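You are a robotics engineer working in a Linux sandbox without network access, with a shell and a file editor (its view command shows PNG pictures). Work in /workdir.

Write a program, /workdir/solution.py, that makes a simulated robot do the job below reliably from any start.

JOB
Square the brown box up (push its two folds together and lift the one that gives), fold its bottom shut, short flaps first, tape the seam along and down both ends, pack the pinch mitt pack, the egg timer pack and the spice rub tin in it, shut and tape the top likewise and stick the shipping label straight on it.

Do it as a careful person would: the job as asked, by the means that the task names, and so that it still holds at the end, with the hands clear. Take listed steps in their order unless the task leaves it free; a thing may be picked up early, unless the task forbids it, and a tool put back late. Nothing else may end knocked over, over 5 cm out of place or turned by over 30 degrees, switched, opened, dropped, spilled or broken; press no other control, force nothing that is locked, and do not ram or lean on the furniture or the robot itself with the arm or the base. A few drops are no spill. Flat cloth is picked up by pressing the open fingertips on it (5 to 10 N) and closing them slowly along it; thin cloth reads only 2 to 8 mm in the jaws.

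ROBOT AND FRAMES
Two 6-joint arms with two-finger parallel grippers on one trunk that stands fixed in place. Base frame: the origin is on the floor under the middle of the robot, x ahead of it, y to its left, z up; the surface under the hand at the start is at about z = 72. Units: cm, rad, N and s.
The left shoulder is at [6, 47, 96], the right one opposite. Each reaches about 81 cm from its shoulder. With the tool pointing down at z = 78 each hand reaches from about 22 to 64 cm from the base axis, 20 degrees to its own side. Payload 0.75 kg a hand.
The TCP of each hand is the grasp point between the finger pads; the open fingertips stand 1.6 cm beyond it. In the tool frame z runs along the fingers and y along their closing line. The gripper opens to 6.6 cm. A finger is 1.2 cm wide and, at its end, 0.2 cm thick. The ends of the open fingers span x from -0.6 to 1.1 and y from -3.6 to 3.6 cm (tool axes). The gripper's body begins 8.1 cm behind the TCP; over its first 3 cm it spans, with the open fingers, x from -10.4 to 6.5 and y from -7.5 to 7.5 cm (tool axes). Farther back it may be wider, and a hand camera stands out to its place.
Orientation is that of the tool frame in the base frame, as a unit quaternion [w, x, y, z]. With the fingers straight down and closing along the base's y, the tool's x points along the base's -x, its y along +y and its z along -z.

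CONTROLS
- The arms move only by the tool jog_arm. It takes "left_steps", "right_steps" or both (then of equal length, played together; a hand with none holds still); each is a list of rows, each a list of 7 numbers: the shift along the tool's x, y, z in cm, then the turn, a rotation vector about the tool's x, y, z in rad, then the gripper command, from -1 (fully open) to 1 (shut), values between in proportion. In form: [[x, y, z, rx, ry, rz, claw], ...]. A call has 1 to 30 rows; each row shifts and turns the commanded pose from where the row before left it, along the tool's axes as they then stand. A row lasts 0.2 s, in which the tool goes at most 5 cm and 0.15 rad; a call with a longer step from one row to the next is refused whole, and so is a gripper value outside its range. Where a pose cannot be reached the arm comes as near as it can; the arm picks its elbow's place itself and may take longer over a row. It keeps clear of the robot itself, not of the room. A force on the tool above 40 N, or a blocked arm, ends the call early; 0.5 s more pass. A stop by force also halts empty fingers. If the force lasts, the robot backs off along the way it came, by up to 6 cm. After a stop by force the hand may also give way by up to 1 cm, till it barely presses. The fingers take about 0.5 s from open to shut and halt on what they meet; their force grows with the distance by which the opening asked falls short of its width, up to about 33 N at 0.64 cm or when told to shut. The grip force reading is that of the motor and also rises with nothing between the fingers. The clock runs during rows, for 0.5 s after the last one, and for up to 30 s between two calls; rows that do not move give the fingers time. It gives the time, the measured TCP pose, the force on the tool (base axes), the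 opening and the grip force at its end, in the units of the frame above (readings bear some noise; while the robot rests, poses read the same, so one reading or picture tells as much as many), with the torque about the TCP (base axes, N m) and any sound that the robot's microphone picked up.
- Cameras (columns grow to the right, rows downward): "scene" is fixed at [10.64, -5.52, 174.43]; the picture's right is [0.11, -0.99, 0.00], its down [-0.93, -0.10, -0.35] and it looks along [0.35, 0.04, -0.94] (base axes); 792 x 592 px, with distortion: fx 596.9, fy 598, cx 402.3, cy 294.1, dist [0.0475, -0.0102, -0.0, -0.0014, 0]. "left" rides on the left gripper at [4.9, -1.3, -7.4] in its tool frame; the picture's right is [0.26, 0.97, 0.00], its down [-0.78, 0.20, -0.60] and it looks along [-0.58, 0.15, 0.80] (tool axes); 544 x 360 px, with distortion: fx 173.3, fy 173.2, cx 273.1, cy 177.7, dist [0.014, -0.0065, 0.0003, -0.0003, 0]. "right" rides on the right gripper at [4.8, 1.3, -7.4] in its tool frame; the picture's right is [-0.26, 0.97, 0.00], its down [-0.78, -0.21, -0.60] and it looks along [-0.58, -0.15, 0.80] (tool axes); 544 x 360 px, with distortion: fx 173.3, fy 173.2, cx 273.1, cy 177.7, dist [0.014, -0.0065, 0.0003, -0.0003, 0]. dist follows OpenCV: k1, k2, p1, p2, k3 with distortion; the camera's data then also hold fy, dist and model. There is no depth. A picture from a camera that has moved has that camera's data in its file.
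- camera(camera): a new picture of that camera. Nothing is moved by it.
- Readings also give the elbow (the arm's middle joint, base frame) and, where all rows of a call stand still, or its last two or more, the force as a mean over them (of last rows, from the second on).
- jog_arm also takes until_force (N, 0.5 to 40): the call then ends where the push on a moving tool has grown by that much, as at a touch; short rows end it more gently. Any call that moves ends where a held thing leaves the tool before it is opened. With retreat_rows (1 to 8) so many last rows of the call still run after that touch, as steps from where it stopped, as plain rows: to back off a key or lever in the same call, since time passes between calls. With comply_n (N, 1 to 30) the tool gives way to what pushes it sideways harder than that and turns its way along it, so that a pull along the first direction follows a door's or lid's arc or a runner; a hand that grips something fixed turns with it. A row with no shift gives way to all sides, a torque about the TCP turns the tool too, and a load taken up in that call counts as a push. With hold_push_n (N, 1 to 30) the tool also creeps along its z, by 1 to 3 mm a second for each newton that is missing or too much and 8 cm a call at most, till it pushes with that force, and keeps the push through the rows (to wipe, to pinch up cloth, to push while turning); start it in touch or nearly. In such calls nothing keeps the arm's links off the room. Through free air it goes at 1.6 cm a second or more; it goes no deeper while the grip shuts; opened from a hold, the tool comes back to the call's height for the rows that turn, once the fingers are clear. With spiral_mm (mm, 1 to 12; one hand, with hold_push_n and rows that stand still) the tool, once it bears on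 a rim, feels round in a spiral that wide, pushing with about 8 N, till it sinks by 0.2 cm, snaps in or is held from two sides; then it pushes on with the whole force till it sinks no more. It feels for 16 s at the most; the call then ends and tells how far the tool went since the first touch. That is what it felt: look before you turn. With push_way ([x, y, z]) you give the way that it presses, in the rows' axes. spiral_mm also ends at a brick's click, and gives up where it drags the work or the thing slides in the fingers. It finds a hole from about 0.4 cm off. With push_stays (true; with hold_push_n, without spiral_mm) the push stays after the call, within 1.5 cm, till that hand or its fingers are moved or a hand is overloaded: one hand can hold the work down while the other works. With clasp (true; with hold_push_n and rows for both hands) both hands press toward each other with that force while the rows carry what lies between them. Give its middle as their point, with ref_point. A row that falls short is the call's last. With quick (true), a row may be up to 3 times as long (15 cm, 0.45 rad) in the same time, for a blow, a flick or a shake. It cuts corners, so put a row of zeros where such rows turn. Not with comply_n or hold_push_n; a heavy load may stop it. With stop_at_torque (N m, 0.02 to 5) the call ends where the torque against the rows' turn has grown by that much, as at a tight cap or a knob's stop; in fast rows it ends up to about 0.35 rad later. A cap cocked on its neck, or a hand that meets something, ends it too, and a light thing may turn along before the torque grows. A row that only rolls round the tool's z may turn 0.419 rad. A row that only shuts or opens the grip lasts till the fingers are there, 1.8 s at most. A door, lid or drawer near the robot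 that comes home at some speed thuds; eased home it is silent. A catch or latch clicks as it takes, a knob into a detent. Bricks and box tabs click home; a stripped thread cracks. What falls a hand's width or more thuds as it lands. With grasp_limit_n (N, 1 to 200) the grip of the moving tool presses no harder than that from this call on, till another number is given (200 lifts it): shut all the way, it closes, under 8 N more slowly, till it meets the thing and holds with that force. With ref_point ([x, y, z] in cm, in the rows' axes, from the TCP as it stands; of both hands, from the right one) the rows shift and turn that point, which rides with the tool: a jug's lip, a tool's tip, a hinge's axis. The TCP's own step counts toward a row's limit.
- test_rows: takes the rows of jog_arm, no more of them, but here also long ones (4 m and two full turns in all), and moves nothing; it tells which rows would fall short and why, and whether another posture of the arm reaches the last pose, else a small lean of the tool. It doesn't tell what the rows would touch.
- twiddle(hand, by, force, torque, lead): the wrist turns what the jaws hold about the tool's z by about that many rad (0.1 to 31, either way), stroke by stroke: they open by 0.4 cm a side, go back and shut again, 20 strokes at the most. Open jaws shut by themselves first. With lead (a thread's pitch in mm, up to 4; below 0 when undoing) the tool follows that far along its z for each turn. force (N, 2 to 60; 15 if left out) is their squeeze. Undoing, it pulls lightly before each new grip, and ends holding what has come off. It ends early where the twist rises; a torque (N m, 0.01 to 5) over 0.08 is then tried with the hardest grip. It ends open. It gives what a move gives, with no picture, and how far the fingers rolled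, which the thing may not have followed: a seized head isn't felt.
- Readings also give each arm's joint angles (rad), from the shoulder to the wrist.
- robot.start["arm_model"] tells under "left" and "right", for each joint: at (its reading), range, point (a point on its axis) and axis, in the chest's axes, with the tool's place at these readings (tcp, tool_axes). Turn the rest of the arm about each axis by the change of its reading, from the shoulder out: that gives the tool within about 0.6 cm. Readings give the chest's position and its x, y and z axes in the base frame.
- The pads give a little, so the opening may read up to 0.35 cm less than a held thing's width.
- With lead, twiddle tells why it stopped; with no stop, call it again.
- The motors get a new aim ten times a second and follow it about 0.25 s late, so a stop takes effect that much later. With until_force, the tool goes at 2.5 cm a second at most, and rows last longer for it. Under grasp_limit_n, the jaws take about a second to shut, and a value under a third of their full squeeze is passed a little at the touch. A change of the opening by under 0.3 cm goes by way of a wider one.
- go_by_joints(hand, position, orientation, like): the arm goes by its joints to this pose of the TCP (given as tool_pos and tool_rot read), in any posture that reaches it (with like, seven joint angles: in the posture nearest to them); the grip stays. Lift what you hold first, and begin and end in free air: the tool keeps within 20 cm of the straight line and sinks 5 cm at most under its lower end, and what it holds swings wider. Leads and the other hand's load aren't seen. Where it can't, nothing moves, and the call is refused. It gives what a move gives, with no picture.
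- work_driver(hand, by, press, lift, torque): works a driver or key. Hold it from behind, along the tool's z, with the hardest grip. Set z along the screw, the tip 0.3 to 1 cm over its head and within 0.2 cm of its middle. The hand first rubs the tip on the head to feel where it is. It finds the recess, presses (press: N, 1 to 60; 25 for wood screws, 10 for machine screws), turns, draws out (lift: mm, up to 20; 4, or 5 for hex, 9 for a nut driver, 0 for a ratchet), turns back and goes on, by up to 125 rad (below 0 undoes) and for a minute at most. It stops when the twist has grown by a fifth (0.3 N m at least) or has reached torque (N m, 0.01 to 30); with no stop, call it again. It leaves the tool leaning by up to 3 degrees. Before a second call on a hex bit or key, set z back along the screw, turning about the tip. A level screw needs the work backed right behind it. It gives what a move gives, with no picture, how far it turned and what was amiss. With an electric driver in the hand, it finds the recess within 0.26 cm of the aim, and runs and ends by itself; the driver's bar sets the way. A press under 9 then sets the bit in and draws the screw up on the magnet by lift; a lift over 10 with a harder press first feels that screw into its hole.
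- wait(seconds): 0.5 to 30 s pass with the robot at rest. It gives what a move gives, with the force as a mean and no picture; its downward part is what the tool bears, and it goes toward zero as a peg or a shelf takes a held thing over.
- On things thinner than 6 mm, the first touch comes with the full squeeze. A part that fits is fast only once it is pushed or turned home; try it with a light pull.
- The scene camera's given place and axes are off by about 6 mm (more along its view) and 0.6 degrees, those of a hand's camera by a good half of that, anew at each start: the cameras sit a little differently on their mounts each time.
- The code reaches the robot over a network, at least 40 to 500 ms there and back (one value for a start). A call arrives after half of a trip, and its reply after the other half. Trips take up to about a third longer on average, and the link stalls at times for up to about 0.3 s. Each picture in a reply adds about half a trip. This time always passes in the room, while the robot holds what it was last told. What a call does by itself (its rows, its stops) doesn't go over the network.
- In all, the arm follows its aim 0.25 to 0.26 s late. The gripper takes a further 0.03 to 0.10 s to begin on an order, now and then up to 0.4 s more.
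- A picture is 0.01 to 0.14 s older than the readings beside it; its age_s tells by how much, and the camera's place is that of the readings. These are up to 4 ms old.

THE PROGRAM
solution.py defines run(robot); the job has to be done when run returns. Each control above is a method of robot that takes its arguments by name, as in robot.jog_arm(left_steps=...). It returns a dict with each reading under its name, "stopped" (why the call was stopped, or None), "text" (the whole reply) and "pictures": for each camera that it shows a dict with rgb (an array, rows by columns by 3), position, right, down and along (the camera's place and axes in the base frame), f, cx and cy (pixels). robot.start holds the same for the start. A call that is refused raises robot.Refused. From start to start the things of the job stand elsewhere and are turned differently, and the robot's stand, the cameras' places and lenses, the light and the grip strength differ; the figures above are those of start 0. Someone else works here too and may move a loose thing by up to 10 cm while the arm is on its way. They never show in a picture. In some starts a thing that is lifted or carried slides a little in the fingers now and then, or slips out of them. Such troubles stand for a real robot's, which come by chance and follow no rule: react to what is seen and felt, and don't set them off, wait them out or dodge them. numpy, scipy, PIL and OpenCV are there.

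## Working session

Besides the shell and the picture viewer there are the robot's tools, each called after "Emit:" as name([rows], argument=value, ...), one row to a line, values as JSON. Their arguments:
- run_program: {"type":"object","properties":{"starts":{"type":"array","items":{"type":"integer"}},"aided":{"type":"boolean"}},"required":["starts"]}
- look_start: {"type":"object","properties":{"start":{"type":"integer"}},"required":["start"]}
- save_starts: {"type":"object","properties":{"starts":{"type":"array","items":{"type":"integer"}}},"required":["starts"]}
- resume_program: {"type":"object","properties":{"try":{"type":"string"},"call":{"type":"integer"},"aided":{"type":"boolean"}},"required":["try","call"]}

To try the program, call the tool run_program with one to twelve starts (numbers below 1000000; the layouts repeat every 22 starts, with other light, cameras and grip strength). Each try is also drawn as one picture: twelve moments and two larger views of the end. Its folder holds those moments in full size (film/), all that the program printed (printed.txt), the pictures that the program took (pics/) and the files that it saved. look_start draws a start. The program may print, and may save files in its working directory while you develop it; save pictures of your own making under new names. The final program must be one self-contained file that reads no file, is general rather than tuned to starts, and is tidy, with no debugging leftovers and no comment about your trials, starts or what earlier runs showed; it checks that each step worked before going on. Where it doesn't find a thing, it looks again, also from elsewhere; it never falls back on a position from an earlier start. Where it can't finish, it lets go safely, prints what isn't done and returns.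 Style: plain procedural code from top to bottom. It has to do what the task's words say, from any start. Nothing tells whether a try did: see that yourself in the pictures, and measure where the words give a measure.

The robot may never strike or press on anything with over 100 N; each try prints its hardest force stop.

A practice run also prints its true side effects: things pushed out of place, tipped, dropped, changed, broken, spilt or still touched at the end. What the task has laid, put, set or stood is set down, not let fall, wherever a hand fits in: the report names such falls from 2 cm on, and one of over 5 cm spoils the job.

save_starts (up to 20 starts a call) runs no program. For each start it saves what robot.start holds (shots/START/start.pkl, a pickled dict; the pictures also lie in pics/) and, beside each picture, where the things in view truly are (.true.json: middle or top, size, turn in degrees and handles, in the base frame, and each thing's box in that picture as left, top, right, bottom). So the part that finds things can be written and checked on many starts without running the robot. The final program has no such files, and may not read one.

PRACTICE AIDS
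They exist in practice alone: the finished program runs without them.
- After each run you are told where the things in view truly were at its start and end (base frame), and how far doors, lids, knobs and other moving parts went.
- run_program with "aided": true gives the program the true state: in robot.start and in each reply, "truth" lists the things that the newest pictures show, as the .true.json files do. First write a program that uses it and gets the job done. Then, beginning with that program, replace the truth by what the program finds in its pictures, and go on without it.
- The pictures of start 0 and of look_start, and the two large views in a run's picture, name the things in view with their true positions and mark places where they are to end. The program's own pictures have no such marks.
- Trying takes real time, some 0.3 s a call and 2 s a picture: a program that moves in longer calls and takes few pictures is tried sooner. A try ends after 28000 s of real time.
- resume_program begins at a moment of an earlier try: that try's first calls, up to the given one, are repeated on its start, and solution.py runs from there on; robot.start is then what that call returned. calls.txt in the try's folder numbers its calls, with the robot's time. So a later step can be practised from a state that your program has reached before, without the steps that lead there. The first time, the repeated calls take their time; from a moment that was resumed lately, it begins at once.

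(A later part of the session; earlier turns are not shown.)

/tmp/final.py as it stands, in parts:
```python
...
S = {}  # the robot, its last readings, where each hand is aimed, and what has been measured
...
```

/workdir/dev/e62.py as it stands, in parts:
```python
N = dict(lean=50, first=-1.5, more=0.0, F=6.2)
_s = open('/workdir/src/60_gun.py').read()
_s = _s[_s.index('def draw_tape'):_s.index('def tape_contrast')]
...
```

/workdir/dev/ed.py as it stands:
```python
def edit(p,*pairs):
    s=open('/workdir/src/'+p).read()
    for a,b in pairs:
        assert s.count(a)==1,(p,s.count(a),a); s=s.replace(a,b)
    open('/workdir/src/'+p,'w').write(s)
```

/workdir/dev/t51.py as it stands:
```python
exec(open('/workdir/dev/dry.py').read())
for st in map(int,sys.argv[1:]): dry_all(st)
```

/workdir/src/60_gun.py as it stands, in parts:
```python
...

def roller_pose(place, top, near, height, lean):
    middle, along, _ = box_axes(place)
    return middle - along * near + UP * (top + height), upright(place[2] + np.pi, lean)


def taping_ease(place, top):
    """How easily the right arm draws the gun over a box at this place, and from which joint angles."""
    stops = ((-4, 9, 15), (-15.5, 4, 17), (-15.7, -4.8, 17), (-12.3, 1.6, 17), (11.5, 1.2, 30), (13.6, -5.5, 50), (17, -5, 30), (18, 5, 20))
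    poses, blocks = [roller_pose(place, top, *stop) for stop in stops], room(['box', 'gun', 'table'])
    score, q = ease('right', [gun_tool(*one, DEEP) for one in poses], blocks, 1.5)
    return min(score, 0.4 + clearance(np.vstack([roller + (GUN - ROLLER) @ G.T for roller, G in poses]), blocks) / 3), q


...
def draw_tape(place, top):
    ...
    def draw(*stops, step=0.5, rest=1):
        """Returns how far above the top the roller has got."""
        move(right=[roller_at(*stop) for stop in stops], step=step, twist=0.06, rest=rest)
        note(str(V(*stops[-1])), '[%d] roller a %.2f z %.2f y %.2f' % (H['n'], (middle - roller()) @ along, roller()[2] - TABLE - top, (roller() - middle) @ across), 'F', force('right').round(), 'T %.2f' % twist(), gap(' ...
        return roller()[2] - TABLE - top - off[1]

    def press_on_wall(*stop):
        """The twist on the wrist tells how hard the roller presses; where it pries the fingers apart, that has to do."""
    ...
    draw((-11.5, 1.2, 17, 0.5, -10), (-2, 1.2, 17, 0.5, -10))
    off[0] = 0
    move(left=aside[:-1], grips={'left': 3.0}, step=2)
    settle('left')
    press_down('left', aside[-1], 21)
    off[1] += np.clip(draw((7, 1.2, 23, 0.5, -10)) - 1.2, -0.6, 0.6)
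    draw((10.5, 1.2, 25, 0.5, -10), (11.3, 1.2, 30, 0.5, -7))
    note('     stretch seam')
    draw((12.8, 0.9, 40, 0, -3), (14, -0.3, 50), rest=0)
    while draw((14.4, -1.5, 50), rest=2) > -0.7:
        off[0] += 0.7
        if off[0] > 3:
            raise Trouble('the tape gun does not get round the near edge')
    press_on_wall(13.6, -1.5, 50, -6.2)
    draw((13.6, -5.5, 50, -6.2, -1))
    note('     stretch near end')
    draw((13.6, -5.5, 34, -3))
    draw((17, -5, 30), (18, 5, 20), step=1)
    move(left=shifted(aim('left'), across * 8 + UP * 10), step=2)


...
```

```bash
cd /workdir; cat src/55_box.py
```

```text
# ---------------------------------------------------------------- turning the box and creasing its flaps

RIMS = {'upside down': 18.3, 'upright': 10.5}  # how high the hinges of the upper flaps are
CROSSWISE = V(0, 0, -np.pi / 2)


def footprint(place, near=LONG, far=LONG, half=WIDE):
    """Points round the foot of the box, and a little way up its walls."""
    R, at = standing(place)
    ring = edge_points(ring_edges(rectangle(-near, far, -half, half)), 2)[0]
    ring = np.vstack([ring, rectangle(-near, far, -half, half)]) @ R.T + at
    return np.vstack([ring + UP * z for z in (0.4, 6)])


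def best_place(wanted, xs, ys, headings, ease_at, margin=2.0):
    """The place nearest to a wanted one where the box stands free and the arms work with ease, or else the best."""
    places = [V(x, y, np.radians(heading)) for x in xs for y in ys for heading in headings]
    around, best = room(['table', 'box']), (0, None)
    for place in sorted(places, key=lambda place: np.linalg.norm((place - wanted) * V(1, 1, 25))):
        free = clearance(footprint(place), around) / margin
        if free > best[0] + 0.03:
            best = max(best, (min(free, ease_at(place)), place), key=lambda entry: entry[0])
        if best[0] > 0.8:
            break
    if best[1] is None:
        raise Trouble('there is no room for the box')
    note('   place', round(best[0], 2), best[1][:2], np.degrees(best[1][2]).round())
    return best[1]


def wall_grasp(hand, style, point, heading, swing, out):
    """An open hand with one fingertip so far out from a point and the other, which keeps the wall square, a little more."""
    lean, offset, side = style
    along = rz(heading)[:, 0]
    outward = along * SIDE[hand]
    radial = UP * cosd(swing + offset) + np.cross(UP, along) * sind(swing + offset)
    spread = np.cross(radial, along)
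    R = turn(np.cross(spread, outward), 3) @ frame(-outward * cosd(lean) - radial * sind(lean), side * SIDE[hand] * spread)
    return at_tip(point + outward * out, R, -3.4 * side * SIDE[hand])


def clasp_plan(hand, stops):
    """The arguments of choose for one hand's way through stops, the arguments of wall_grasp."""
    styles = [(lean, offset, side) for lean in (40, 48, 32, 24) for offset in (0, -12, 12) for side in (1, -1)]
    return hand, lambda style: [wall_grasp(hand, style, *stop) for stop in stops], styles, ['box'], 6.6


def clasp_along(stops, legs):
    """Clasps the box by its long walls with both open hands and takes it through stops.

    Each leg tells up to which stop a move goes, and at what pace.
    """
    ways, first = {}, 2
    for hand in HANDS:
        plan = clasp_plan(hand, stops)
        style, q = choose(*plan)
        travel(hand, q, 6.6)
        ways[hand] = plan[1](style)
    check_box_unmoved()
    move(**both(lambda hand: ways[hand][1]), step=1.5)
    settle(*HANDS)
    for last, step in legs:
        move(**both(lambda hand: ways[hand][first:last + 1]), step=step, twist=0.1)
        th('clasp %d' % last)
        first = last + 1


def turning_stops(place, goal, start, end, near, low=0.0):
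    """The stops that clasp the box, let it swing near end up as it rises, and set it down at goal.

    start and end tell how far it reaches below its middle before and after; the fingertips are so much
    nearer and lower than the middle, so that it hangs straight under them.
    """
    def stop(angle, lift, out):
        at = place + (goal - place) * angle / 90 + CROSSWISE
        middle, _, across = box_axes(at)
        height = (start - low) * cosd(angle) + (end + near) * sind(angle)
        point = middle - across * np.interp(angle, (0, 90), (near, low)) + UP * (height + lift)
        return point, at[2], angle - 45, WIDE + 0.4 + out

    top = np.hypot(start - low, end + near) - end - near + 1.5
    stops = [stop(0, 0, 4.5), stop(0, 0, 2), stop(0, 0, -1.3)] + [stop(angle, 1.5, -1.3) for angle in range(10, 61, 10)]
    return stops + [stop(75, top + 0.3, -1.3), stop(90, top, -1.3), stop(90, -0.2, -1.3), stop(90, -0.2, 2.5)]


def shove_box(goal):
    """Slides the box to a place between both hands."""
    def stop(place, out):
        return box_axes(place)[0] + UP * (RIMS[S['stance']] - 3.5), place[2] - np.pi / 2, 0, WIDE + 0.4 + out

    stops = [stop(S['box'], out) for out in (4.5, 2, -1.5)] + [stop(goal, -1.5), stop(goal, 2.5)]
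    clasp_along(stops, ((2, 0.6), (3, 0.8), (4, 0.6)))


def tip_up(place, goal):
    """Pinches the upper near flap of the lying box, tips the box up over its far edge, and stands it at goal."""
    ends = [np.r_[(box_axes(at)[0] + box_axes(at)[2] * far)[:2], at[2]] for at, far in ((place, HIGH + FLAP), (goal, -WIDE))]

    def pinch(style, angle, share=1, lift=0):
        pitch, swing, side = style
        R, edge = standing(ends[0] + (ends[1] - ends[0]) * share, lift)
        point = edge + R @ turn((1, 0, 0), -angle) @ V(0, 2 - 2 * (HIGH + FLAP), 2 * WIDE - 0.2)
        return at_tip(point, R @ turn((1, 0, 0), -max(angle, pitch)) @ frame(V(-sind(swing), cosd(swing), 0), UP * side))

    def way(style):
        stops = ((0, 0, 0), (8, 0, 0), (16, 0, 0), (24, 0.05, 1), (32, 0.25, 2.5), (42, 0.55, 2.5), (52, 0.85, 2.5), (60, 1, 2),
                 (64,), (72,), (81,), (90,))
        tools = [pinch(style, *stop) for stop in stops]
        return [shifted(tools[0], -tools[0][1][:, 2] * 5), *tools, shifted(tools[-1], -tools[-1][1][:, 2] * 6)]

    styles = [(pitch, swing, side) for pitch in (15, 22, 30) for swing in (30, 15, 38, 0) for side in (1, -1)]
    styles += [(30, 50, 1), (30, -15, -1)]
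    style, q = choose('right', way, styles, ['box'], 4.0)
    tools = way(style)
    park('left')
    travel('right', q, 4.0)
    check_box_unmoved()
    settle('right')
    move(right=tools[1], step=1)
    set_grip('right', 1.7)
    move(right=tools[2:4], step=1)
    set_grip('right', 0)
    th('pinched')
    check_grip('right', 'flap', 0.1, 1.5)
    move(right=tools[4:9], step=1.2, twist=0.08)
    th('tip 60')
    move(right=tools[9:-1], step=0.8, twist=0.08)
    th('tip 90')
    set_grip('right', 4.0)
    move(right=tools[-1], step=1.5)


def turn_box(goal, stance, action):
    """Turns the box a quarter over into a stance, unless an earlier go has done so."""
    before, after = (S['box'], S['stance']), (box_numbers(goal), stance)
    if S['goes'] and find_box(before, after):
        return
    action(S['box'][:3], goal)
    if find_box(after, before):
        raise Trouble('the box did not turn over')


def stand_upside_down():
    turn_box(short_flap_place(RIMS['upside down']), 'upside down', tip_up)


def quarter_turn(stance, x, *measures):
    """Turns the box over its far edge between both hands, and stands it about so far ahead."""
    def ease_at(goal):
        stops = turning_stops(S['box'][:3], goal, *measures)
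        return 0.3 + min(best_option(*clasp_plan(hand, stops))[0] for hand in HANDS)

    def swing(place, goal):
        clasp_along(turning_stops(place, goal, *measures), ((2, 0.6), (5, 1), (8, 1), (10, 1), (11, 0.6), (12, 0.6)))

    turn_box(best_place(V(x, max(S['box'][1], -15), 0), (x, x - 1.5), range(-20, -10), (0, 6), ease_at), stance, swing)


def stand_on_end():
    quarter_turn('on its end', 40, HIGH + FLAP + 0.1, LONG, 8, 1.35)


def stand_upright():
    quarter_turn('upright', 37, LONG, HIGH + 0.4, 3.5)


def slide_box(goal):
    """Pinches a long flap with the right hand and slides the box to a place, keeping it off what stands around."""
    start, rim, around = S['box'][:3], RIMS[S['stance']], room(['table', 'box'])

    def route(aside):
        stops = [start, start + aside, goal + aside, goal]
        return [a + (b - a) * k / 8 for a, b in zip(stops, stops[1:]) for k in range(1, 9) if (b - a).any()]

    def free(aside):
        return min(2, *[clearance(footprint(at), around) for at in route(aside)[2:-2]]) - 0.05 * np.linalg.norm(aside)

    places = route(max((V(x, y, 0) for x in (0, 2) for y in (0, -1.5, -3, -4.5, -6, 2)), key=free))

    def pinch(at, side, height=0.0):
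        middle, _, across = box_axes(at)
        return middle - across * 8.2 + UP * (rim + FLAP - 1.6 + height), frame(-UP, side * across)

    def way(side):
        return [pinch(start, side, 5), pinch(start, side)] + [pinch(at, side) for at in places] + [pinch(goal, side, 5)]

    side, q = choose('right', way, (1, -1), ['box'], 5.0)
    travel('right', q, 5.0)
    check_box_unmoved()
    settle('right')
    move(right=way(side)[1], step=1.2)
    set_grip('right', 0)
    check_grip('right', 'flap', 0.1, 1.5)
    move(right=way(side)[2:-1], step=1.0, twist=0.08)
    show('slid', ['right'])
    set_grip('right', 4.0)
    move(right=way(side)[-1], step=1.5)


def bring_box(goal, within=1.2, degrees=3):
    """Slides the box, as often as it takes, to a place."""
    for _ in range(3):
        off = S['box'][:3] - goal
        if np.hypot(*off[:2]) < within and abs(off[2]) < np.radians(degrees):
            return
        (slide_box if S['box'][6:].max() < np.radians(15) else shove_box)(goal)
        find_box((np.r_[goal, S['box'][3:]], S['stance']), (S['box'], S['stance']))


def flap_push(place, rim, short, hand, style, angle, off=0.0):
    """The tool pose with the fingertips on a flap that is folded by this angle, or so far off it."""
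    (middle, along, across), (roll, aside) = box_axes(place), style
    outward = (along if short else -across) * SIDE[hand]
    flap, face = UP * cosd(angle) - outward * sind(angle), outward * cosd(angle) + UP * sind(angle)
    if short:
        hinge, radius = outward * np.interp(angle, (90, 155), (12, 11.5)) + UP * (rim - 0.6), 4.2
    else:
        hinge, radius = outward * 8 + UP * (rim - 0.2), np.interp(angle, (0, 12, 45, 90), (7.2, 6.5, 5.5, 5.8))
    R = frame(leaning(-outward, np.interp(angle, (0, 150), (50, 15)) if short else 45), np.cross(outward, UP))
    return at_tip(middle + hinge + np.cross(UP, outward) * aside + flap * radius + face * (0.75 + off), R @ rz(np.radians(roll)))


FOLDS = {True: (0, 15, 30, 45, 60, 90, 120, 155), False: (0, 6, 12, 18, 24, 30, 37, 45, 55, 65, 77, 91)}


def fold_plan(place, rim, short, hand):
    """The arguments of choose for one hand's part in folding the short or the long flaps.

    On a short flap the hand is rolled and set aside, so that its body goes down between the standing long flaps.
    """
    def way(style):
        pushes = [flap_push(place, rim, short, hand, style, *stop) for stop in [(0, 3), (0, 2)] + [(a,) for a in FOLDS[short]]]
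        return [shifted(pushes[0], UP * 4)] + pushes[1:]

    if short:
        return hand, way, ((145, -1.2), (-145, 1.2), (30, 0.5), (-30, -0.5)), ['box'], 1.0
    return hand, way, ((0, 0), (180, 0)), ['box'], 3.0


def fold_ease(place, rim, short):
    return min(best_option(*fold_plan(place, rim, short, hand))[0] for hand in HANDS)


def short_flap_place(rim):
    wanted = V(38, np.clip(S['box'][1], -15, -10), np.radians(-88))
    return best_place(wanted, (35, 36.5, 38), range(-21, -7), (-88, -82, -76, -70), lambda place: fold_ease(place, rim, True))


def fold(short):
    """Folds the short or the long pair of flaps, one with each hand, and holds them till the creases have set.

    The short flaps are bent well past shut, so that they stay down; the long ones come back to half shut.
    On these the fingertips slide toward the hinges as they push, which presses the box on the table.
    """
    place, rim, angles, styles = S['box'][:3], RIMS[S['stance']], FOLDS[short], {}

    def pushing(hand, *stop):
        return flap_push(place, rim, short, hand, styles[hand], *stop)

    for hand in HANDS:
        plan = fold_plan(place, rim, short, hand)
        styles[hand], q = choose(*plan)
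        travel(hand, q, plan[-1])
    check_box_unmoved()
    move(**both(lambda hand: pushing(hand, 0, 2)), step=1.5)
    settle(*HANDS)
    for last, angle in zip(angles[:1] + angles, angles):
        move(**both(lambda hand: [pushing(hand, a) for a in np.linspace(last, angle, 4)[1:]]), step=0.6)
        bear_up(*HANDS, reach=0 if short else np.interp(angle, (37, 55, 75), (3.3, 1.0, 0)))
    th('folded')
    relax(*HANDS)
    if short and max(pose(hand)[0][2] - aim(hand)[0][2] for hand in HANDS) > 2:
        raise Trouble('a short flap does not go down')
    S['robot'].wait(seconds=30)
    back = (135, 115, 95, 75) if short else (75, 55, 40)
    move(**both(lambda hand: [pushing(hand, a) for a in back] + [pushing(hand, back[-1], 11 if short else 5)]), step=1.5)


def fold_short_flaps():
    rim = RIMS[S['stance']]
    if S['goes']:
        find_box((S['box'], S['stance']))
    if fold_ease(S['box'], rim, True) < 0.25 or abs(S['box'][0] - 37) > 4.5:
        bring_box(short_flap_place(rim), 1.5, 5)
    fold(True)
    if find_box(*[(np.r_[S['box'][:4], np.radians([*short, 0, 0])], S['stance']) for short in ((90, 90), (0, 90), (90, 0))]):
        raise Trouble('a short flap still stands')


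def fold_long_flaps():
    if S['goes']:
        find_box((S['box'], S['stance']))
        if S['box'][6:].max() < np.radians(15):
            fold_short_flaps()
    bring_box(taping_place(RIMS[S['stance']]), 1.2 + S['goes'], 3 + 2 * S['goes'])
    fold(False)
    find_box(*[(np.r_[S['box'][:4], np.radians([90, 90, *long])], S['stance']) for long in ((50, 50), (10, 50), (50, 10), (10, 10))])
    if S['box'][6:].min() < np.radians(35):
        raise Trouble('a long flap does not stay half shut')
```

```bash
cd /workdir; python3 - <<'E'
import sys; sys.path.insert(0,'/workdir/dev')
from ed import edit
edit('60_gun.py',
("""    stops = ((-4, 9, 15), (-15.5, 4, 17), (-15.7, -4.8, 17), (-12.3, 1.6, 17), (11.5, 1.2, 30), (13.6, -5.5, 50), (17, -5, 30), (18, 5, 20))
""","""    stops = ((-4, 9, 15), (-15.5, 4, 17), (-15.7, -4.8, 17), (-12.3, 1.6, 17), (11.5, 1.2, 30),
             (13.6, -1.5, 55), (13.6, -5.5, END_LEANS[S['stance']]), (17, -5, 30), (18, 5, 20))
"""),
("""def roller_pose(place, top, near, height, lean):""","""END_LEANS = {'upside down': 55, 'upright': 52}  # they keep the blade off the near end, and the hand off the bench


def roller_pose(place, top, near, height, lean):"""),
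("""(14, -0.3, 50), rest=0)""","""(14, -0.3, 53), rest=0)"""),
("""draw((14.4, -1.5, 50), rest=2)""","""draw((14.4, -1.5, 55), rest=2)"""),
("""    press_on_wall(13.6, -1.5, 50, -6.2)
    draw((13.6, -5.5, 50, -6.2, -1))""","""    press_on_wall(13.6, -1.5, 55, -6.2)
    draw((13.6, -5.5, END_LEANS[S['stance']], -6.2, -1))"""),
)
E
grep -n "stance" dev/t51.py | head; dev/dryall
```

```text
0 16s 2:B0.1>0.9(42,-10,-96)
1 14s 3:P1.0(38,-10,-88)
2 15s 3:P1.0(38,-13,-88)
3 14s 2:B0.8>1.0(42,-10,-78)
4 18s 2:B0.8>1.0(36,-9,-90)
5 17s 2:B-0.1>1.0(38,-7,-90)
6 17s 2:B0.8>1.0(40,-7,-90)
7 15s 2:B-0.9>0.9(34,-7,-90) B0.5>0.9(34,-7,-90)
8 13s 2:B0.4>1.0(42,-10,-96)
9 18s 2:B0.4>1.0(38,-17,-90)
10 13s 2:B-0.2>0.9(34,-16,-90)
11 18s 3:P1.0(38,-10,-88)
12 20s 2:B0.3>1.0(44,-9,-90)
13 16s 2:B-0.5>1.0(44,-12,-96) R0.3
14 18s 2:B-2.4>1.0(40,-18,-78) | 11:R0.4
15 17s 2:B-0.3>1.0(40,-17,-84) l0.5 R0.4
16 13s 3:P1.0(38,-15,-88)
17 15s 2:B-0.3>0.9(36,-15,-90) R0.5
18 13s 2:B-0.2>0.6(40,-9,-90) R0.4
19 13s 3:P1.0(38,-14,-88)
20 21s 2:B-1.1>0.6(34,-21,-90) B-4.8>0.7(34,-21,-90) l0.3 T(l 0.2 {'box': [42.1, 0.7]} park) | 3:P0.7(35,-20,-82) r0.5 | 8:P0.7(37,-20,6) l0.4 R0.2 | 11:R0.3 R0.3 | 13:P0.6(35,-20,-82) r0.5
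21 13s 2:B-1.9>0.9(38,-18,-90) l0.3
```

```bash
cd /workdir; grep -n "END_LEANS" src/*.py; cat dev/t51.py | head -70; python3 dev/build.py; wc solution.py; awk 'length>130{print FILENAME": "FNR": "length}' solution.py
```

```text
src/60_gun.py:130:END_LEANS = {'upside down': 55, 'upright': 52}  # they keep the blade off the near end, and the hand off the bench
src/60_gun.py:141:             (13.6, -1.5, 55), (13.6, -5.5, END_LEANS[S['stance']]), (17, -5, 30), (18, 5, 20))
src/60_gun.py:287:    draw((13.6, -5.5, END_LEANS[S['stance']], -6.2, -1))
exec(open('/workdir/dev/dry.py').read())
for st in map(int,sys.argv[1:]): dry_all(st)
long lines 1 lines 2476
  2476  15342 111714 solution.py
solution.py: 158: 134
solution.py: 1050: 138
solution.py: 1067: 134
solution.py: 1398: 131
solution.py: 1452: 139
solution.py: 1484: 139
solution.py: 1804: 133
solution.py: 1962: 135
solution.py: 1965: 141
solution.py: 1998: 134
solution.py: 2058: 136
solution.py: 2107: 132
solution.py: 2152: 134
```

```bash
cd /workdir; grep -n "stance" dev/dry.py | head; python3 -m py_compile solution.py && echo ok; grep -n "H\[\|note(\|show(\|told(\|th(" solution.py | grep -v "path(\|length(\|width(\|with(\|both(\|smooth(" | head; tail -5 solution.py
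```

```text
23:def fit_box(cams,numbers,stance,most): return 0.9,numbers,stance
ok
1385:def flat_berth(place, gain):
1502:            goal = flat_berth(place, 0.55 if S['goes'] else min(0.75, 0.87 - 0.12 * drags_left))
2224:def berth(name, box):
2234:        ways = [from_above(thing_grasp(name, berth(name, place), BERTHS[name][2]), 21 - BERTHS[name][1]) for name in BERTHS]
2256:    set_thing('right', name, berth(name, S['box']), lean, 21 - BERTHS[name][1])
            print('Not done:', '; '.join(what for what, _ in STEPS[number:]))
            return
    for hand in HANDS:
        succeeds(lambda: park(hand))
    print('The box is packed, taped and labelled.')
```

Emit:
run_program(starts=[330,331,332,333,334,336,338,341,342,346,349,350])

```text
start 330: the program ran to its end; ended at 1710 s after 638 calls; force stops 0; side effects: none; picture: runs/100_start330/film.png
truly, at the start (base frame, cm): brown box middle [42.2, -10.6, 72.2], turned -104.0 degrees; pinch mitt pack middle [43.0, 27.9, 74.4], turned 145.0 degrees; brown box inside top [37.9, -9.4, 80.3], turned -104.0 degrees; egg timer pack middle [38.3, 20.2, 74.2], turned 148.0 degrees; spice rub tin middle [33.5, 12.4, 74.4], turned 148.0 degrees; shipping label middle [68.7, 14.6, 79.5], turned -86.0 degrees; brown box left bottom flap middle [34.7, -4.5, 72.8], turned to 0.0 degrees (shut 90.0, open 0.0); brown box front bottom flap middle [33.3, -8.3, 72.2], turned to -0.0 degrees (shut 90.0, open 0.0); brown box left wall middle [43.2, -6.7, 72.8], turned to 2.0 degrees (shut 90.0, open 0.0); brown box back bottom flap middle [29.3, -23.7, 73.1], turned to 0.0 degrees (shut 90.0, open 0.0); brown box left top flap middle [51.7, -8.9, 72.8], turned to 0.0 degrees (shut 90.0, open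 0.0); brown box back wall middle [38.2, -26.0, 73.1], turned to 178.0 degrees (shut 90.0, open 0.0); brown box front top flap middle [51.0, -12.8, 72.2], turned to 0.0 degrees (shut 90.0, open 0.0); prize tray middle [38.3, 20.2, 72.4], turned 148.0 degrees; brown box right bottom flap middle [28.7, -27.7, 72.5], turned to -0.0 degrees (shut 90.0, open 0.0); brown box right wall middle [37.2, -29.9, 72.5], turned to 2.0 degrees (shut 90.0, open 0.0)
truly, at the end (base frame, cm): brown box middle [42.0, -21.8, 77.2], turned -175.0 degrees; shipping label middle [41.1, -9.5, 82.5], turned -85.0 degrees; brown box front top flap middle [41.6, -17.7, 82.3], turned to 90.1 degrees (shut 90.0, open 0.0); brown box right top flap middle [33.2, -14.3, 81.9], turned to 90.0 degrees (shut 90.0, open 0.0); brown box right wall middle [29.1, -14.7, 77.2], turned to 89.8 degrees (shut 90.0, open 0.0); red tape gun middle [42.4, -44.0, 74.9], turned -5.0 degrees; brown box back top flap middle [40.9, -9.5, 82.3], turned to 90.3 degrees (shut 90.0, open 0.0); prize tray middle [38.3, 20.3, 72.4], turned 149.0 degrees; brown box front bottom flap middle [41.6, -17.7, 72.2], turned to 90.0 degrees (shut 90.0, open 0.0); brown box back wall middle [40.5, -5.5, 77.2], turned to 90.2 degrees (shut 90.0, open 0.0); brown box left wall middle [53.4, -12.5, 77.2], turned to 89.8 degrees (shut 90.0, open 0.0)
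truly, parts that move: brown box left bottom flap turns from 90 (shut) to 0 (open) degrees: 0 at the start, 0 to 136.2 on the way, 89.7 at the end; brown box front bottom flap turns from 90 (shut) to 0 (open) degrees: -0 at the start, -0.1 to 90.3 on the way, 90 at the end; brown box left wall turns from 90 (shut) to 0 (open) degrees: 2 at the start, 2 to 135 on the way, 89.8 at the end; brown box back bottom flap turns from 90 (shut) to 0 (open) degrees: 0 at the start, -9.3 to 90.3 on the way, 90 at the end; brown box left top flap turns from 90 (shut) to 0 (open) degrees: 0 at the start, 0 to 136.7 on the way, 90 at the end; brown box back wall turns from 90 (shut) to 0 (open) degrees: 178 at the start, 45 to 178 on the way, 90.2 at the end; brown box front top flap turns from 90 (shut) to 0 (open) degrees: 0 at the start, -1.2 to 90.3 on the way, 90.1 at the end; brown box right bottom flap turns from 90 (shut) to 0 (open) degrees: -0 at the start, -0 to 136 on the way, 89.7 at the end
The box is packed, taped and labelled.

start 331: the program ran to its end; ended at 1732 s after 712 calls; force stops 0; side effects: none; picture: runs/100_start331/film.png
truly, at the start (base frame, cm): brown box middle [39.4, -10.2, 72.2], turned -76.0 degrees; pinch mitt pack middle [34.1, 19.3, 74.4], turned -40.0 degrees; brown box inside top [35.0, -11.2, 80.3], turned -76.0 degrees; egg timer pack middle [39.4, 26.6, 74.2], turned -36.0 degrees; spice rub tin middle [44.9, 34.0, 74.4], turned -36.0 degrees; shipping label middle [63.0, 20.2, 79.5], turned -68.0 degrees; brown box left wall middle [38.4, -6.3, 72.8], turned to 2.0 degrees (shut 90.0, open 0.0); brown box left top flap middle [46.9, -4.2, 72.8], turned to 0.0 degrees (shut 90.0, open 0.0); brown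 box front top flap middle [48.2, -8.0, 72.2], turned to 0.0 degrees (shut 90.0, open 0.0); brown box left bottom flap middle [29.9, -8.3, 72.8], turned to 0.0 degrees (shut 90.0, open 0.0); brown box front bottom flap middle [30.5, -12.3, 72.2], turned to 0.0 degrees (shut 90.0, open 0.0); brown box back wall middle [43.1, -25.7, 73.1], turned to 178.0 degrees (shut 90.0, open 0.0); brown box back top flap middle [52.0, -23.6, 73.1], turned to 0.0 degrees (shut 90.0, open 0.0); prize tray middle [39.4, 26.6, 72.4], turned -36.0 degrees; brown box back bottom flap middle [34.3, -27.9, 73.1], turned to 0.0 degrees (shut 90.0, open 0.0); label feeder middle [65.4, 21.1, 75.7], turned -68.0 degrees
truly, at the end (base frame, cm): brown box middle [42.0, -21.5, 77.2], turned -174.0 degrees; shipping label middle [40.7, -9.6, 82.6], turned -84.0 degrees; brown box front top flap middle [41.5, -17.5, 82.3], turned to 90.1 degrees (shut 90.0, open 0.0); brown box right top flap middle [33.0, -14.2, 81.9], turned to 90.0 degrees (shut 90.0, open 0.0); brown box right wall middle [29.0, -14.6, 77.2], turned to 89.9 degrees (shut 90.0, open 0.0); prize tray middle [39.4, 26.6, 72.4], turned -36.0 degrees; brown box back top flap middle [40.7, -9.3, 82.3], turned to 90.3 degrees (shut 90.0, open 0.0); brown box left top flap middle [49.2, -12.6, 81.9], turned to 90.0 degrees (shut 90.0, open 0.0); red tape gun middle [45.9, -51.2, 74.9], turned 15.0 degrees; brown box back wall middle [40.3, -5.3, 77.2], turned to 90.1 degrees (shut 90.0, open 0.0); brown box left wall middle [53.2, -12.1, 77.2], turned to 89.9 degrees (shut 90.0, open 0.0)
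truly, parts that move: brown box left wall turns from 90 (shut) to 0 (open) degrees: 2 at the start, 2 to 135 on the way, 89.9 at the end; brown box left top flap turns from 90 (shut) to 0 (open) degrees: 0 at the start, 0 to 136.4 on the way, 90 at the end; brown box front top flap turns from 90 (shut) to 0 (open) degrees: 0 at the start, -0.7 to 90.3 on the way, 90.1 at the end; brown box left bottom flap turns from 90 (shut) to 0 (open) degrees: 0 at the start, 0 to 136.9 on the way, 89.7 at the end; brown box front bottom flap turns from 90 (shut) to 0 (open) degrees: 0 at the start, -0.1 to 90.3 on the way, 90 at the end; brown box back wall turns from 90 (shut) to 0 (open) degrees: 178 at the start, 45 to 178 on the way, 90.1 at the end; brown box back top flap turns from 90 (shut) to 0 (open) degrees: 0 at the start, -1.1 to 90.3 on the way, 90.3 at the end; brown box back bottom flap turns from 90 (shut) to 0 (open) degrees: 0 at the start, -3.4 to 90.3 on the way, 90 at the end
Trouble: a move was stopped: stopped in row 7 (left hand): the held thing left the tool; the commanded pose is now the measured one
Trouble: the egg timer pack has been moved
Trouble: the pinch mitt pack has been moved
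The box is packed, taped and labelled.

start 332: the program ran to its end; ended at 1427 s after 641 calls; force stops 0; side effects: none; picture: runs/100_start332/film.png
truly, at the start (base frame, cm): brown box middle [42.2, -13.0, 72.2], turned -94.0 degrees; pinch mitt pack middle [35.6, 18.2, 74.4], turned -26.0 degrees; brown box inside top [37.7, -12.7, 80.3], turned -94.0 degrees; egg timer pack middle [39.0, 26.5, 74.2], turned -22.0 degrees; spice rub tin middle [42.5, 35.0, 74.4], turned -22.0 degrees; shipping label middle [63.4, 14.7, 79.5], turned -59.0 degrees; prize tray middle [39.0, 26.5, 72.4], turned -22.0 degrees; brown box left bottom flap middle [33.7, -8.4, 72.8], turned to 0.0 degrees (shut 90.0, open 0.0); brown box left wall middle [42.4, -9.0, 72.8], turned to 2.0 degrees (shut 90.0, open 0.0); brown box front bottom flap middle [33.0, -12.4, 72.2], turned to 0.0 degrees (shut 90.0, open 0.0); brown box left top flap middle [51.2, -9.6, 72.8], turned to 0.0 degrees (shut 90.0, open 0.0); brown box front top flap middle [51.3, -13.6, 72.2], turned to 0.0 degrees (shut 90.0, open 0.0); label feeder middle [65.6, 16.0, 75.7], turned -59.0 degrees; brown box back bottom flap middle [32.0, -28.3, 73.1], turned to 0.0 degrees (shut 90.0, open 0.0); brown box back wall middle [41.1, -28.9, 73.1], turned to 178.0 degrees (shut 90.0, open 0.0); brown box back top flap middle [50.2, -29.5, 73.1], turned to 0.0 degrees (shut 90.0, open 0.0)
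truly, at the end (base frame, cm): brown box middle [41.3, -22.8, 77.2], turned -178.0 degrees; shipping label middle [40.8, -10.8, 82.5], turned -88.0 degrees; brown box front top flap middle [41.1, -18.7, 82.3], turned to 90.1 degrees (shut 90.0, open 0.0); brown box right top flap middle [32.9, -14.8, 81.9], turned to 90.0 degrees (shut 90.0, open 0.0); brown box right wall middle [28.8, -14.9, 77.2], turned to 89.9 degrees (shut 90.0, open 0.0); brown box back top flap middle [40.9, -10.5, 82.3], turned to 90.3 degrees (shut 90.0, open 0.0); prize tray middle [39.0, 26.5, 72.4], turned -22.0 degrees; brown box left top flap middle [49.1, -14.4, 81.9], turned to 90.0 degrees (shut 90.0, open 0.0); red tape gun middle [38.2, -55.9, 74.9], turned 16.0 degrees; brown box back wall middle [40.8, -6.4, 77.2], turned to 90.1 degrees (shut 90.0, open 0.0); brown box left wall middle [53.2, -14.2, 77.2], turned to 89.9 degrees (shut 90.0, open 0.0)
truly, parts that move: brown box left bottom flap turns from 90 (shut) to 0 (open) degrees: 0 at the start, 0 to 136.5 on the way, 89.7 at the end; brown box left wall turns from 90 (shut) to 0 (open) degrees: 2 at the start, 2 to 135 on the way, 89.9 at the end; brown box front bottom flap turns from 90 (shut) to 0 (open) degrees: 0 at the start, 0 to 90.3 on the way, 90 at the end; brown box left top flap turns from 90 (shut) to 0 (open) degrees: 0 at the start, 0 to 135.9 on the way, 90 at the end; brown box front top flap turns from 90 (shut) to 0 (open) degrees: 0 at the start, -1.1 to 90.3 on the way, 90.1 at the end; brown box back bottom flap turns from 90 (shut) to 0 (open) degrees: 0 at the start, -7.9 to 90.3 on the way, 90 at the end; brown box back wall turns from 90 (shut) to 0 (open) degrees: 178 at the start, 45 to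 178 on the way, 90.1 at the end; brown box back top flap turns from 90 (shut) to 0 (open) degrees: 0 at the start, -0.2 to 90.3 on the way, 90.3 at the end
The box is packed, taped and labelled.

start 333: the program ran to its end; ended at 1520 s after 636 calls; force stops 0; side effects: none; picture: runs/100_start333/film.png
truly, at the start (base frame, cm): brown box middle [39.9, -10.9, 72.2], turned -73.0 degrees; pinch mitt pack middle [47.4, 15.0, 74.4], turned 37.0 degrees; brown box inside top [35.6, -12.2, 80.3], turned -73.0 degrees; egg timer pack middle [41.5, 21.8, 74.2], turned 41.0 degrees; spice rub tin middle [35.5, 28.8, 74.4], turned 41.0 degrees; shipping label middle [66.6, 18.3, 79.5], turned -83.0 degrees; brown box left wall middle [38.7, -7.0, 72.8], turned to 2.0 degrees (shut 90.0, open 0.0); brown box front bottom flap middle [31.1, -13.6, 72.2], turned to 0.0 degrees (shut 90.0, open 0.0); brown box left bottom flap middle [30.3, -9.6, 72.8], turned to 0.0 degrees (shut 90.0, open 0.0); brown box back wall middle [44.6, -26.1, 73.1], turned to 178.0 degrees (shut 90.0, open 0.0); brown box front top flap middle [48.6, -8.1, 72.2], turned to 0.0 degrees (shut 90.0, open 0.0); brown box left top flap middle [47.0, -4.4, 72.8], turned to 0.0 degrees (shut 90.0, open 0.0); brown box back bottom flap middle [35.9, -28.8, 73.1], turned to 0.0 degrees (shut 90.0, open 0.0); brown box back top flap middle [53.4, -23.4, 73.1], turned to 0.0 degrees (shut 90.0, open 0.0); brown box right wall middle [45.9, -30.0, 72.5], turned to 2.0 degrees (shut 90.0, open 0.0); brown box right bottom flap middle [37.5, -32.6, 72.5], turned to -0.0 degrees (shut 90.0, open 0.0)
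truly, at the end (base frame, cm): brown box middle [41.3, -22.6, 77.2], turned -178.0 degrees; shipping label middle [41.1, -10.4, 82.5], turned -88.0 degrees; brown box front top flap middle [41.2, -18.6, 82.3], turned to 90.1 degrees (shut 90.0, open 0.0); brown box right top flap middle [32.9, -14.8, 81.9], turned to 90.0 degrees (shut 90.0, open 0.0); brown box right wall middle [28.8, -14.9, 77.2], turned to 89.9 degrees (shut 90.0, open 0.0); brown box back top flap middle [40.8, -10.3, 82.3], turned to 90.3 degrees (shut 90.0, open 0.0); prize tray middle [41.5, 21.8, 72.4], turned 41.0 degrees; red tape gun middle [41.8, -49.6, 74.9], turned -8.0 degrees; brown box front bottom flap middle [41.2, -18.6, 72.2], turned to 90.0 degrees (shut 90.0, open 0.0); brown box back wall middle [40.7, -6.3, 77.2], turned to 90.1 degrees (shut 90.0, open 0.0); brown box left wall middle [53.2, -13.9, 77.2], turned to 89.9 degrees (shut 90.0, open 0.0)
truly, parts that move: brown box left wall turns from 90 (shut) to 0 (open) degrees: 2 at the start, 2 to 135 on the way, 89.9 at the end; brown box front bottom flap turns from 90 (shut) to 0 (open) degrees: 0 at the start, -0.1 to 90.3 on the way, 90 at the end; brown box left bottom flap turns from 90 (shut) to 0 (open) degrees: 0 at the start, 0 to 136.2 on the way, 89.7 at the end; brown box back wall turns from 90 (shut) to 0 (open) degrees: 178 at the start, 45 to 178 on the way, 90.1 at the end; brown box front top flap turns from 90 (shut) to 0 (open) degrees: 0 at the start, -1 to 90.3 on the way, 90.1 at the end; brown box left top flap turns from 90 (shut) to 0 (open) degrees: 0 at the start, 0 to 136.6 on the way, 90 at the end; brown box back bottom flap turns from 90 (shut) to 0 (open) degrees: 0 at the start, -2.9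 to 90.3 on the way, 90 at the end; brown box back top flap turns from 90 (shut) to 0 (open) degrees: 0 at the start, -1.7 to 90.3 on the way, 90.3 at the end
The box is packed, taped and labelled.

start 334: the program ran to its end; ended at 1583 s after 654 calls; force stops 0; side effects: none; picture: runs/100_start334/film.png
truly, at the start (base frame, cm): brown box middle [37.0, -8.9, 72.2], turned -95.0 degrees; pinch mitt pack middle [42.4, 15.2, 74.4], turned 18.0 degrees; brown box inside top [32.6, -8.5, 80.3], turned -95.0 degrees; egg timer pack middle [39.2, 23.6, 74.2], turned 21.0 degrees; spice rub tin middle [35.8, 32.2, 74.4], turned 21.0 degrees; shipping label middle [65.6, 20.1, 79.5], turned -74.0 degrees; brown box left wall middle [37.4, -4.9, 72.8], turned to 2.0 degrees (shut 90.0, open 0.0); brown box left bottom flap middle [28.7, -4.1, 72.8], turned to 0.0 degrees (shut 90.0, open 0.0); brown box front bottom flap middle [27.9, -8.1, 72.2], turned to 0.0 degrees (shut 90.0, open 0.0); brown box left top flap middle [46.1, -5.7, 72.8], turned to 0.0 degrees (shut 90.0, open 0.0); brown box front top flap middle [46.1, -9.8, 72.2], turned to 0.0 degrees (shut 90.0, open 0.0); prize tray middle [39.2, 23.6, 72.4], turned 21.0 degrees; brown box back wall middle [35.5, -24.9, 73.1], turned to 178.0 degrees (shut 90.0, open 0.0); brown box back bottom flap middle [26.4, -24.0, 73.1], turned to 0.0 degrees (shut 90.0, open 0.0); brown box back top flap middle [44.6, -25.7, 73.1], turned to 0.0 degrees (shut 90.0, open 0.0); brown box right wall middle [35.2, -28.9, 72.5], turned to 2.0 degrees (shut 90.0, open 0.0)
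truly, at the end (base frame, cm): brown box middle [42.2, -22.3, 77.2], turned -175.0 degrees; shipping label middle [40.7, -10.1, 82.5], turned -85.0 degrees; brown box front top flap middle [41.9, -18.3, 82.3], turned to 90.1 degrees (shut 90.0, open 0.0); brown box right top flap middle [33.4, -14.8, 81.9], turned to 90.0 degrees (shut 90.0, open 0.0); brown box right wall middle [29.4, -15.1, 77.2], turned to 89.7 degrees (shut 90.0, open 0.0); brown box back top flap middle [41.1, -10.1, 82.3], turned to 90.3 degrees (shut 90.0, open 0.0); prize tray middle [39.2, 23.6, 72.4], turned 21.0 degrees; red tape gun middle [43.9, -45.4, 74.9], turned -1.0 degrees; brown box left top flap middle [49.6, -13.5, 81.9], turned to 90.0 degrees (shut 90.0, open 0.0); brown box back wall middle [40.8, -6.0, 77.2], turned to 90.3 degrees (shut 90.0, open 0.0); brown box left wall middle [53.7, -13.1, 77.2], turned to 89.7 degrees (shut 90.0, open 0.0)
truly, parts that move: brown box left wall turns from 90 (shut) to 0 (open) degrees: 2 at the start, 2 to 135 on the way, 89.7 at the end; brown box left bottom flap turns from 90 (shut) to 0 (open) degrees: 0 at the start, 0 to 136.5 on the way, 89.7 at the end; brown box front bottom flap turns from 90 (shut) to 0 (open) degrees: 0 at the start, 0 to 90.3 on the way, 90 at the end; brown box left top flap turns from 90 (shut) to 0 (open) degrees: 0 at the start, 0 to 136.4 on the way, 90 at the end; brown box front top flap turns from 90 (shut) to 0 (open) degrees: 0 at the start, -0.6 to 90.3 on the way, 90.1 at the end; brown box back wall turns from 90 (shut) to 0 (open) degrees: 178 at the start, 45 to 178 on the way, 90.3 at the end; brown box back bottom flap turns from 90 (shut) to 0 (open) degrees: 0 at the start, -9.2 to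 90.3 on the way, 90 at the end; brown box back top flap turns from 90 (shut) to 0 (open) degrees: 0 at the start, -1.8 to 90.3 on the way, 90.3 at the end
The box is packed, taped and labelled.

start 336: the program ran to its end; ended at 1772 s after 754 calls; force stops 0; side effects: none; picture: runs/100_start336/film.png
truly, at the start (base frame, cm): brown box middle [41.3, -8.5, 72.2], turned -90.0 degrees; pinch mitt pack middle [52.5, 29.0, 74.4], turned 77.0 degrees; brown box inside top [36.8, -8.5, 80.3], turned -90.0 degrees; egg timer pack middle [43.6, 30.5, 74.2], turned 81.0 degrees; spice rub tin middle [34.5, 32.0, 74.4], turned 81.0 degrees; shipping label middle [64.7, 21.0, 79.5], turned -90.0 degrees; brown box left bottom flap middle [32.6, -4.5, 72.8], turned to 0.0 degrees (shut 90.0, open 0.0); brown box front bottom flap middle [32.2, -8.5, 72.2], turned to 0.0 degrees (shut 90.0, open 0.0); brown box left wall middle [41.3, -4.5, 72.8], turned to 2.0 degrees (shut 90.0, open 0.0); prize tray middle [43.6, 30.5, 72.4], turned 81.0 degrees; brown box left top flap middle [50.0, -4.5, 72.8], turned to 0.0 degrees (shut 90.0, open 0.0); brown box back bottom flap middle [32.2, -24.5, 73.1], turned to 0.0 degrees (shut 90.0, open 0.0); brown box front top flap middle [50.4, -8.5, 72.2], turned to 0.0 degrees (shut 90.0, open 0.0); brown box back wall middle [41.3, -24.5, 73.1], turned to 178.0 degrees (shut 90.0, open 0.0); label feeder middle [67.3, 21.0, 75.7], turned -90.0 degrees; brown box back top flap middle [50.4, -24.5, 73.1], turned to 0.0 degrees (shut 90.0, open 0.0)
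truly, at the end (base frame, cm): brown box middle [41.6, -22.3, 77.2], turned -176.0 degrees; shipping label middle [40.4, -10.2, 82.5], turned -85.0 degrees; brown box front top flap middle [41.3, -18.3, 82.3], turned to 90.1 degrees (shut 90.0, open 0.0); brown box right top flap middle [32.9, -14.7, 81.9], turned to 90.0 degrees (shut 90.0, open 0.0); brown box right wall middle [28.8, -15.0, 77.2], turned to 89.8 degrees (shut 90.0, open 0.0); brown box back top flap middle [40.7, -10.1, 82.3], turned to 90.3 degrees (shut 90.0, open 0.0); red tape gun middle [42.8, -45.4, 74.9], turned 1.0 degrees; prize tray middle [43.6, 30.5, 72.4], turned 81.0 degrees; brown box left top flap middle [49.1, -13.6, 81.9], turned to 90.0 degrees (shut 90.0, open 0.0); brown box back wall middle [40.4, -6.0, 77.2], turned to 90.2 degrees (shut 90.0, open 0.0); brown box left wall middle [53.2, -13.3, 77.2], turned to 89.8 degrees (shut 90.0, open 0.0)
truly, parts that move: brown box left bottom flap turns from 90 (shut) to 0 (open) degrees: 0 at the start, 0 to 135.7 on the way, 89.8 at the end; brown box front bottom flap turns from 90 (shut) to 0 (open) degrees: 0 at the start, -0.1 to 90.3 on the way, 90 at the end; brown box left wall turns from 90 (shut) to 0 (open) degrees: 2 at the start, 2 to 135 on the way, 89.8 at the end; brown box left top flap turns from 90 (shut) to 0 (open) degrees: 0 at the start, 0 to 136.3 on the way, 90 at the end; brown box back bottom flap turns from 90 (shut) to 0 (open) degrees: 0 at the start, -6.8 to 90.3 on the way, 90 at the end; brown box front top flap turns from 90 (shut) to 0 (open) degrees: 0 at the start, -0.7 to 90.3 on the way, 90.1 at the end; brown box back wall turns from 90 (shut) to 0 (open) degrees: 178 at the start, 45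 to 178 on the way, 90.2 at the end; brown box back top flap turns from 90 (shut) to 0 (open) degrees: 0 at the start, -1.4 to 90.3 on the way, 90.3 at the end
Trouble: the tape has not stuck all the way
The box is packed, taped and labelled.

start 338: the program ran to its end; ended at 368 s after 168 calls; force stops 4, the hardest at 44 N; side effects: none; picture: runs/100_start338/film.png
truly, at the start (base frame, cm): brown box middle [43.7, -8.9, 72.2], turned -87.0 degrees; pinch mitt pack middle [44.3, 13.6, 74.4], turned 19.0 degrees; brown box inside top [39.2, -9.1, 80.3], turned -87.0 degrees; egg timer pack middle [40.7, 21.9, 74.2], turned 23.0 degrees; spice rub tin middle [37.2, 30.3, 74.4], turned 23.0 degrees; shipping label middle [67.0, 22.5, 79.5], turned -112.0 degrees; prize tray middle [40.7, 21.9, 72.4], turned 23.0 degrees; brown box front bottom flap middle [34.6, -9.4, 72.2], turned to 0.0 degrees (shut 90.0, open 0.0); brown box left bottom flap middle [34.7, -5.3, 72.8], turned to 0.0 degrees (shut 90.0, open 0.0); brown box back bottom flap middle [35.4, -25.3, 73.1], turned to 0.0 degrees (shut 90.0, open 0.0); brown box left wall middle [43.5, -4.9, 72.8], turned to 2.0 degrees (shut 90.0, open 0.0); brown box back wall middle [44.5, -24.9, 73.1], turned to 178.0 degrees (shut 90.0, open 0.0); brown box right bottom flap middle [36.0, -29.3, 72.5], turned to -0.0 degrees (shut 90.0, open 0.0); brown box left top flap middle [52.2, -4.4, 72.8], turned to 0.0 degrees (shut 90.0, open 0.0); brown box right wall middle [44.8, -28.9, 72.5], turned to 2.0 degrees (shut 90.0, open 0.0); brown box front top flap middle [52.8, -8.4, 72.2], turned to 0.0 degrees (shut 90.0, open 0.0)
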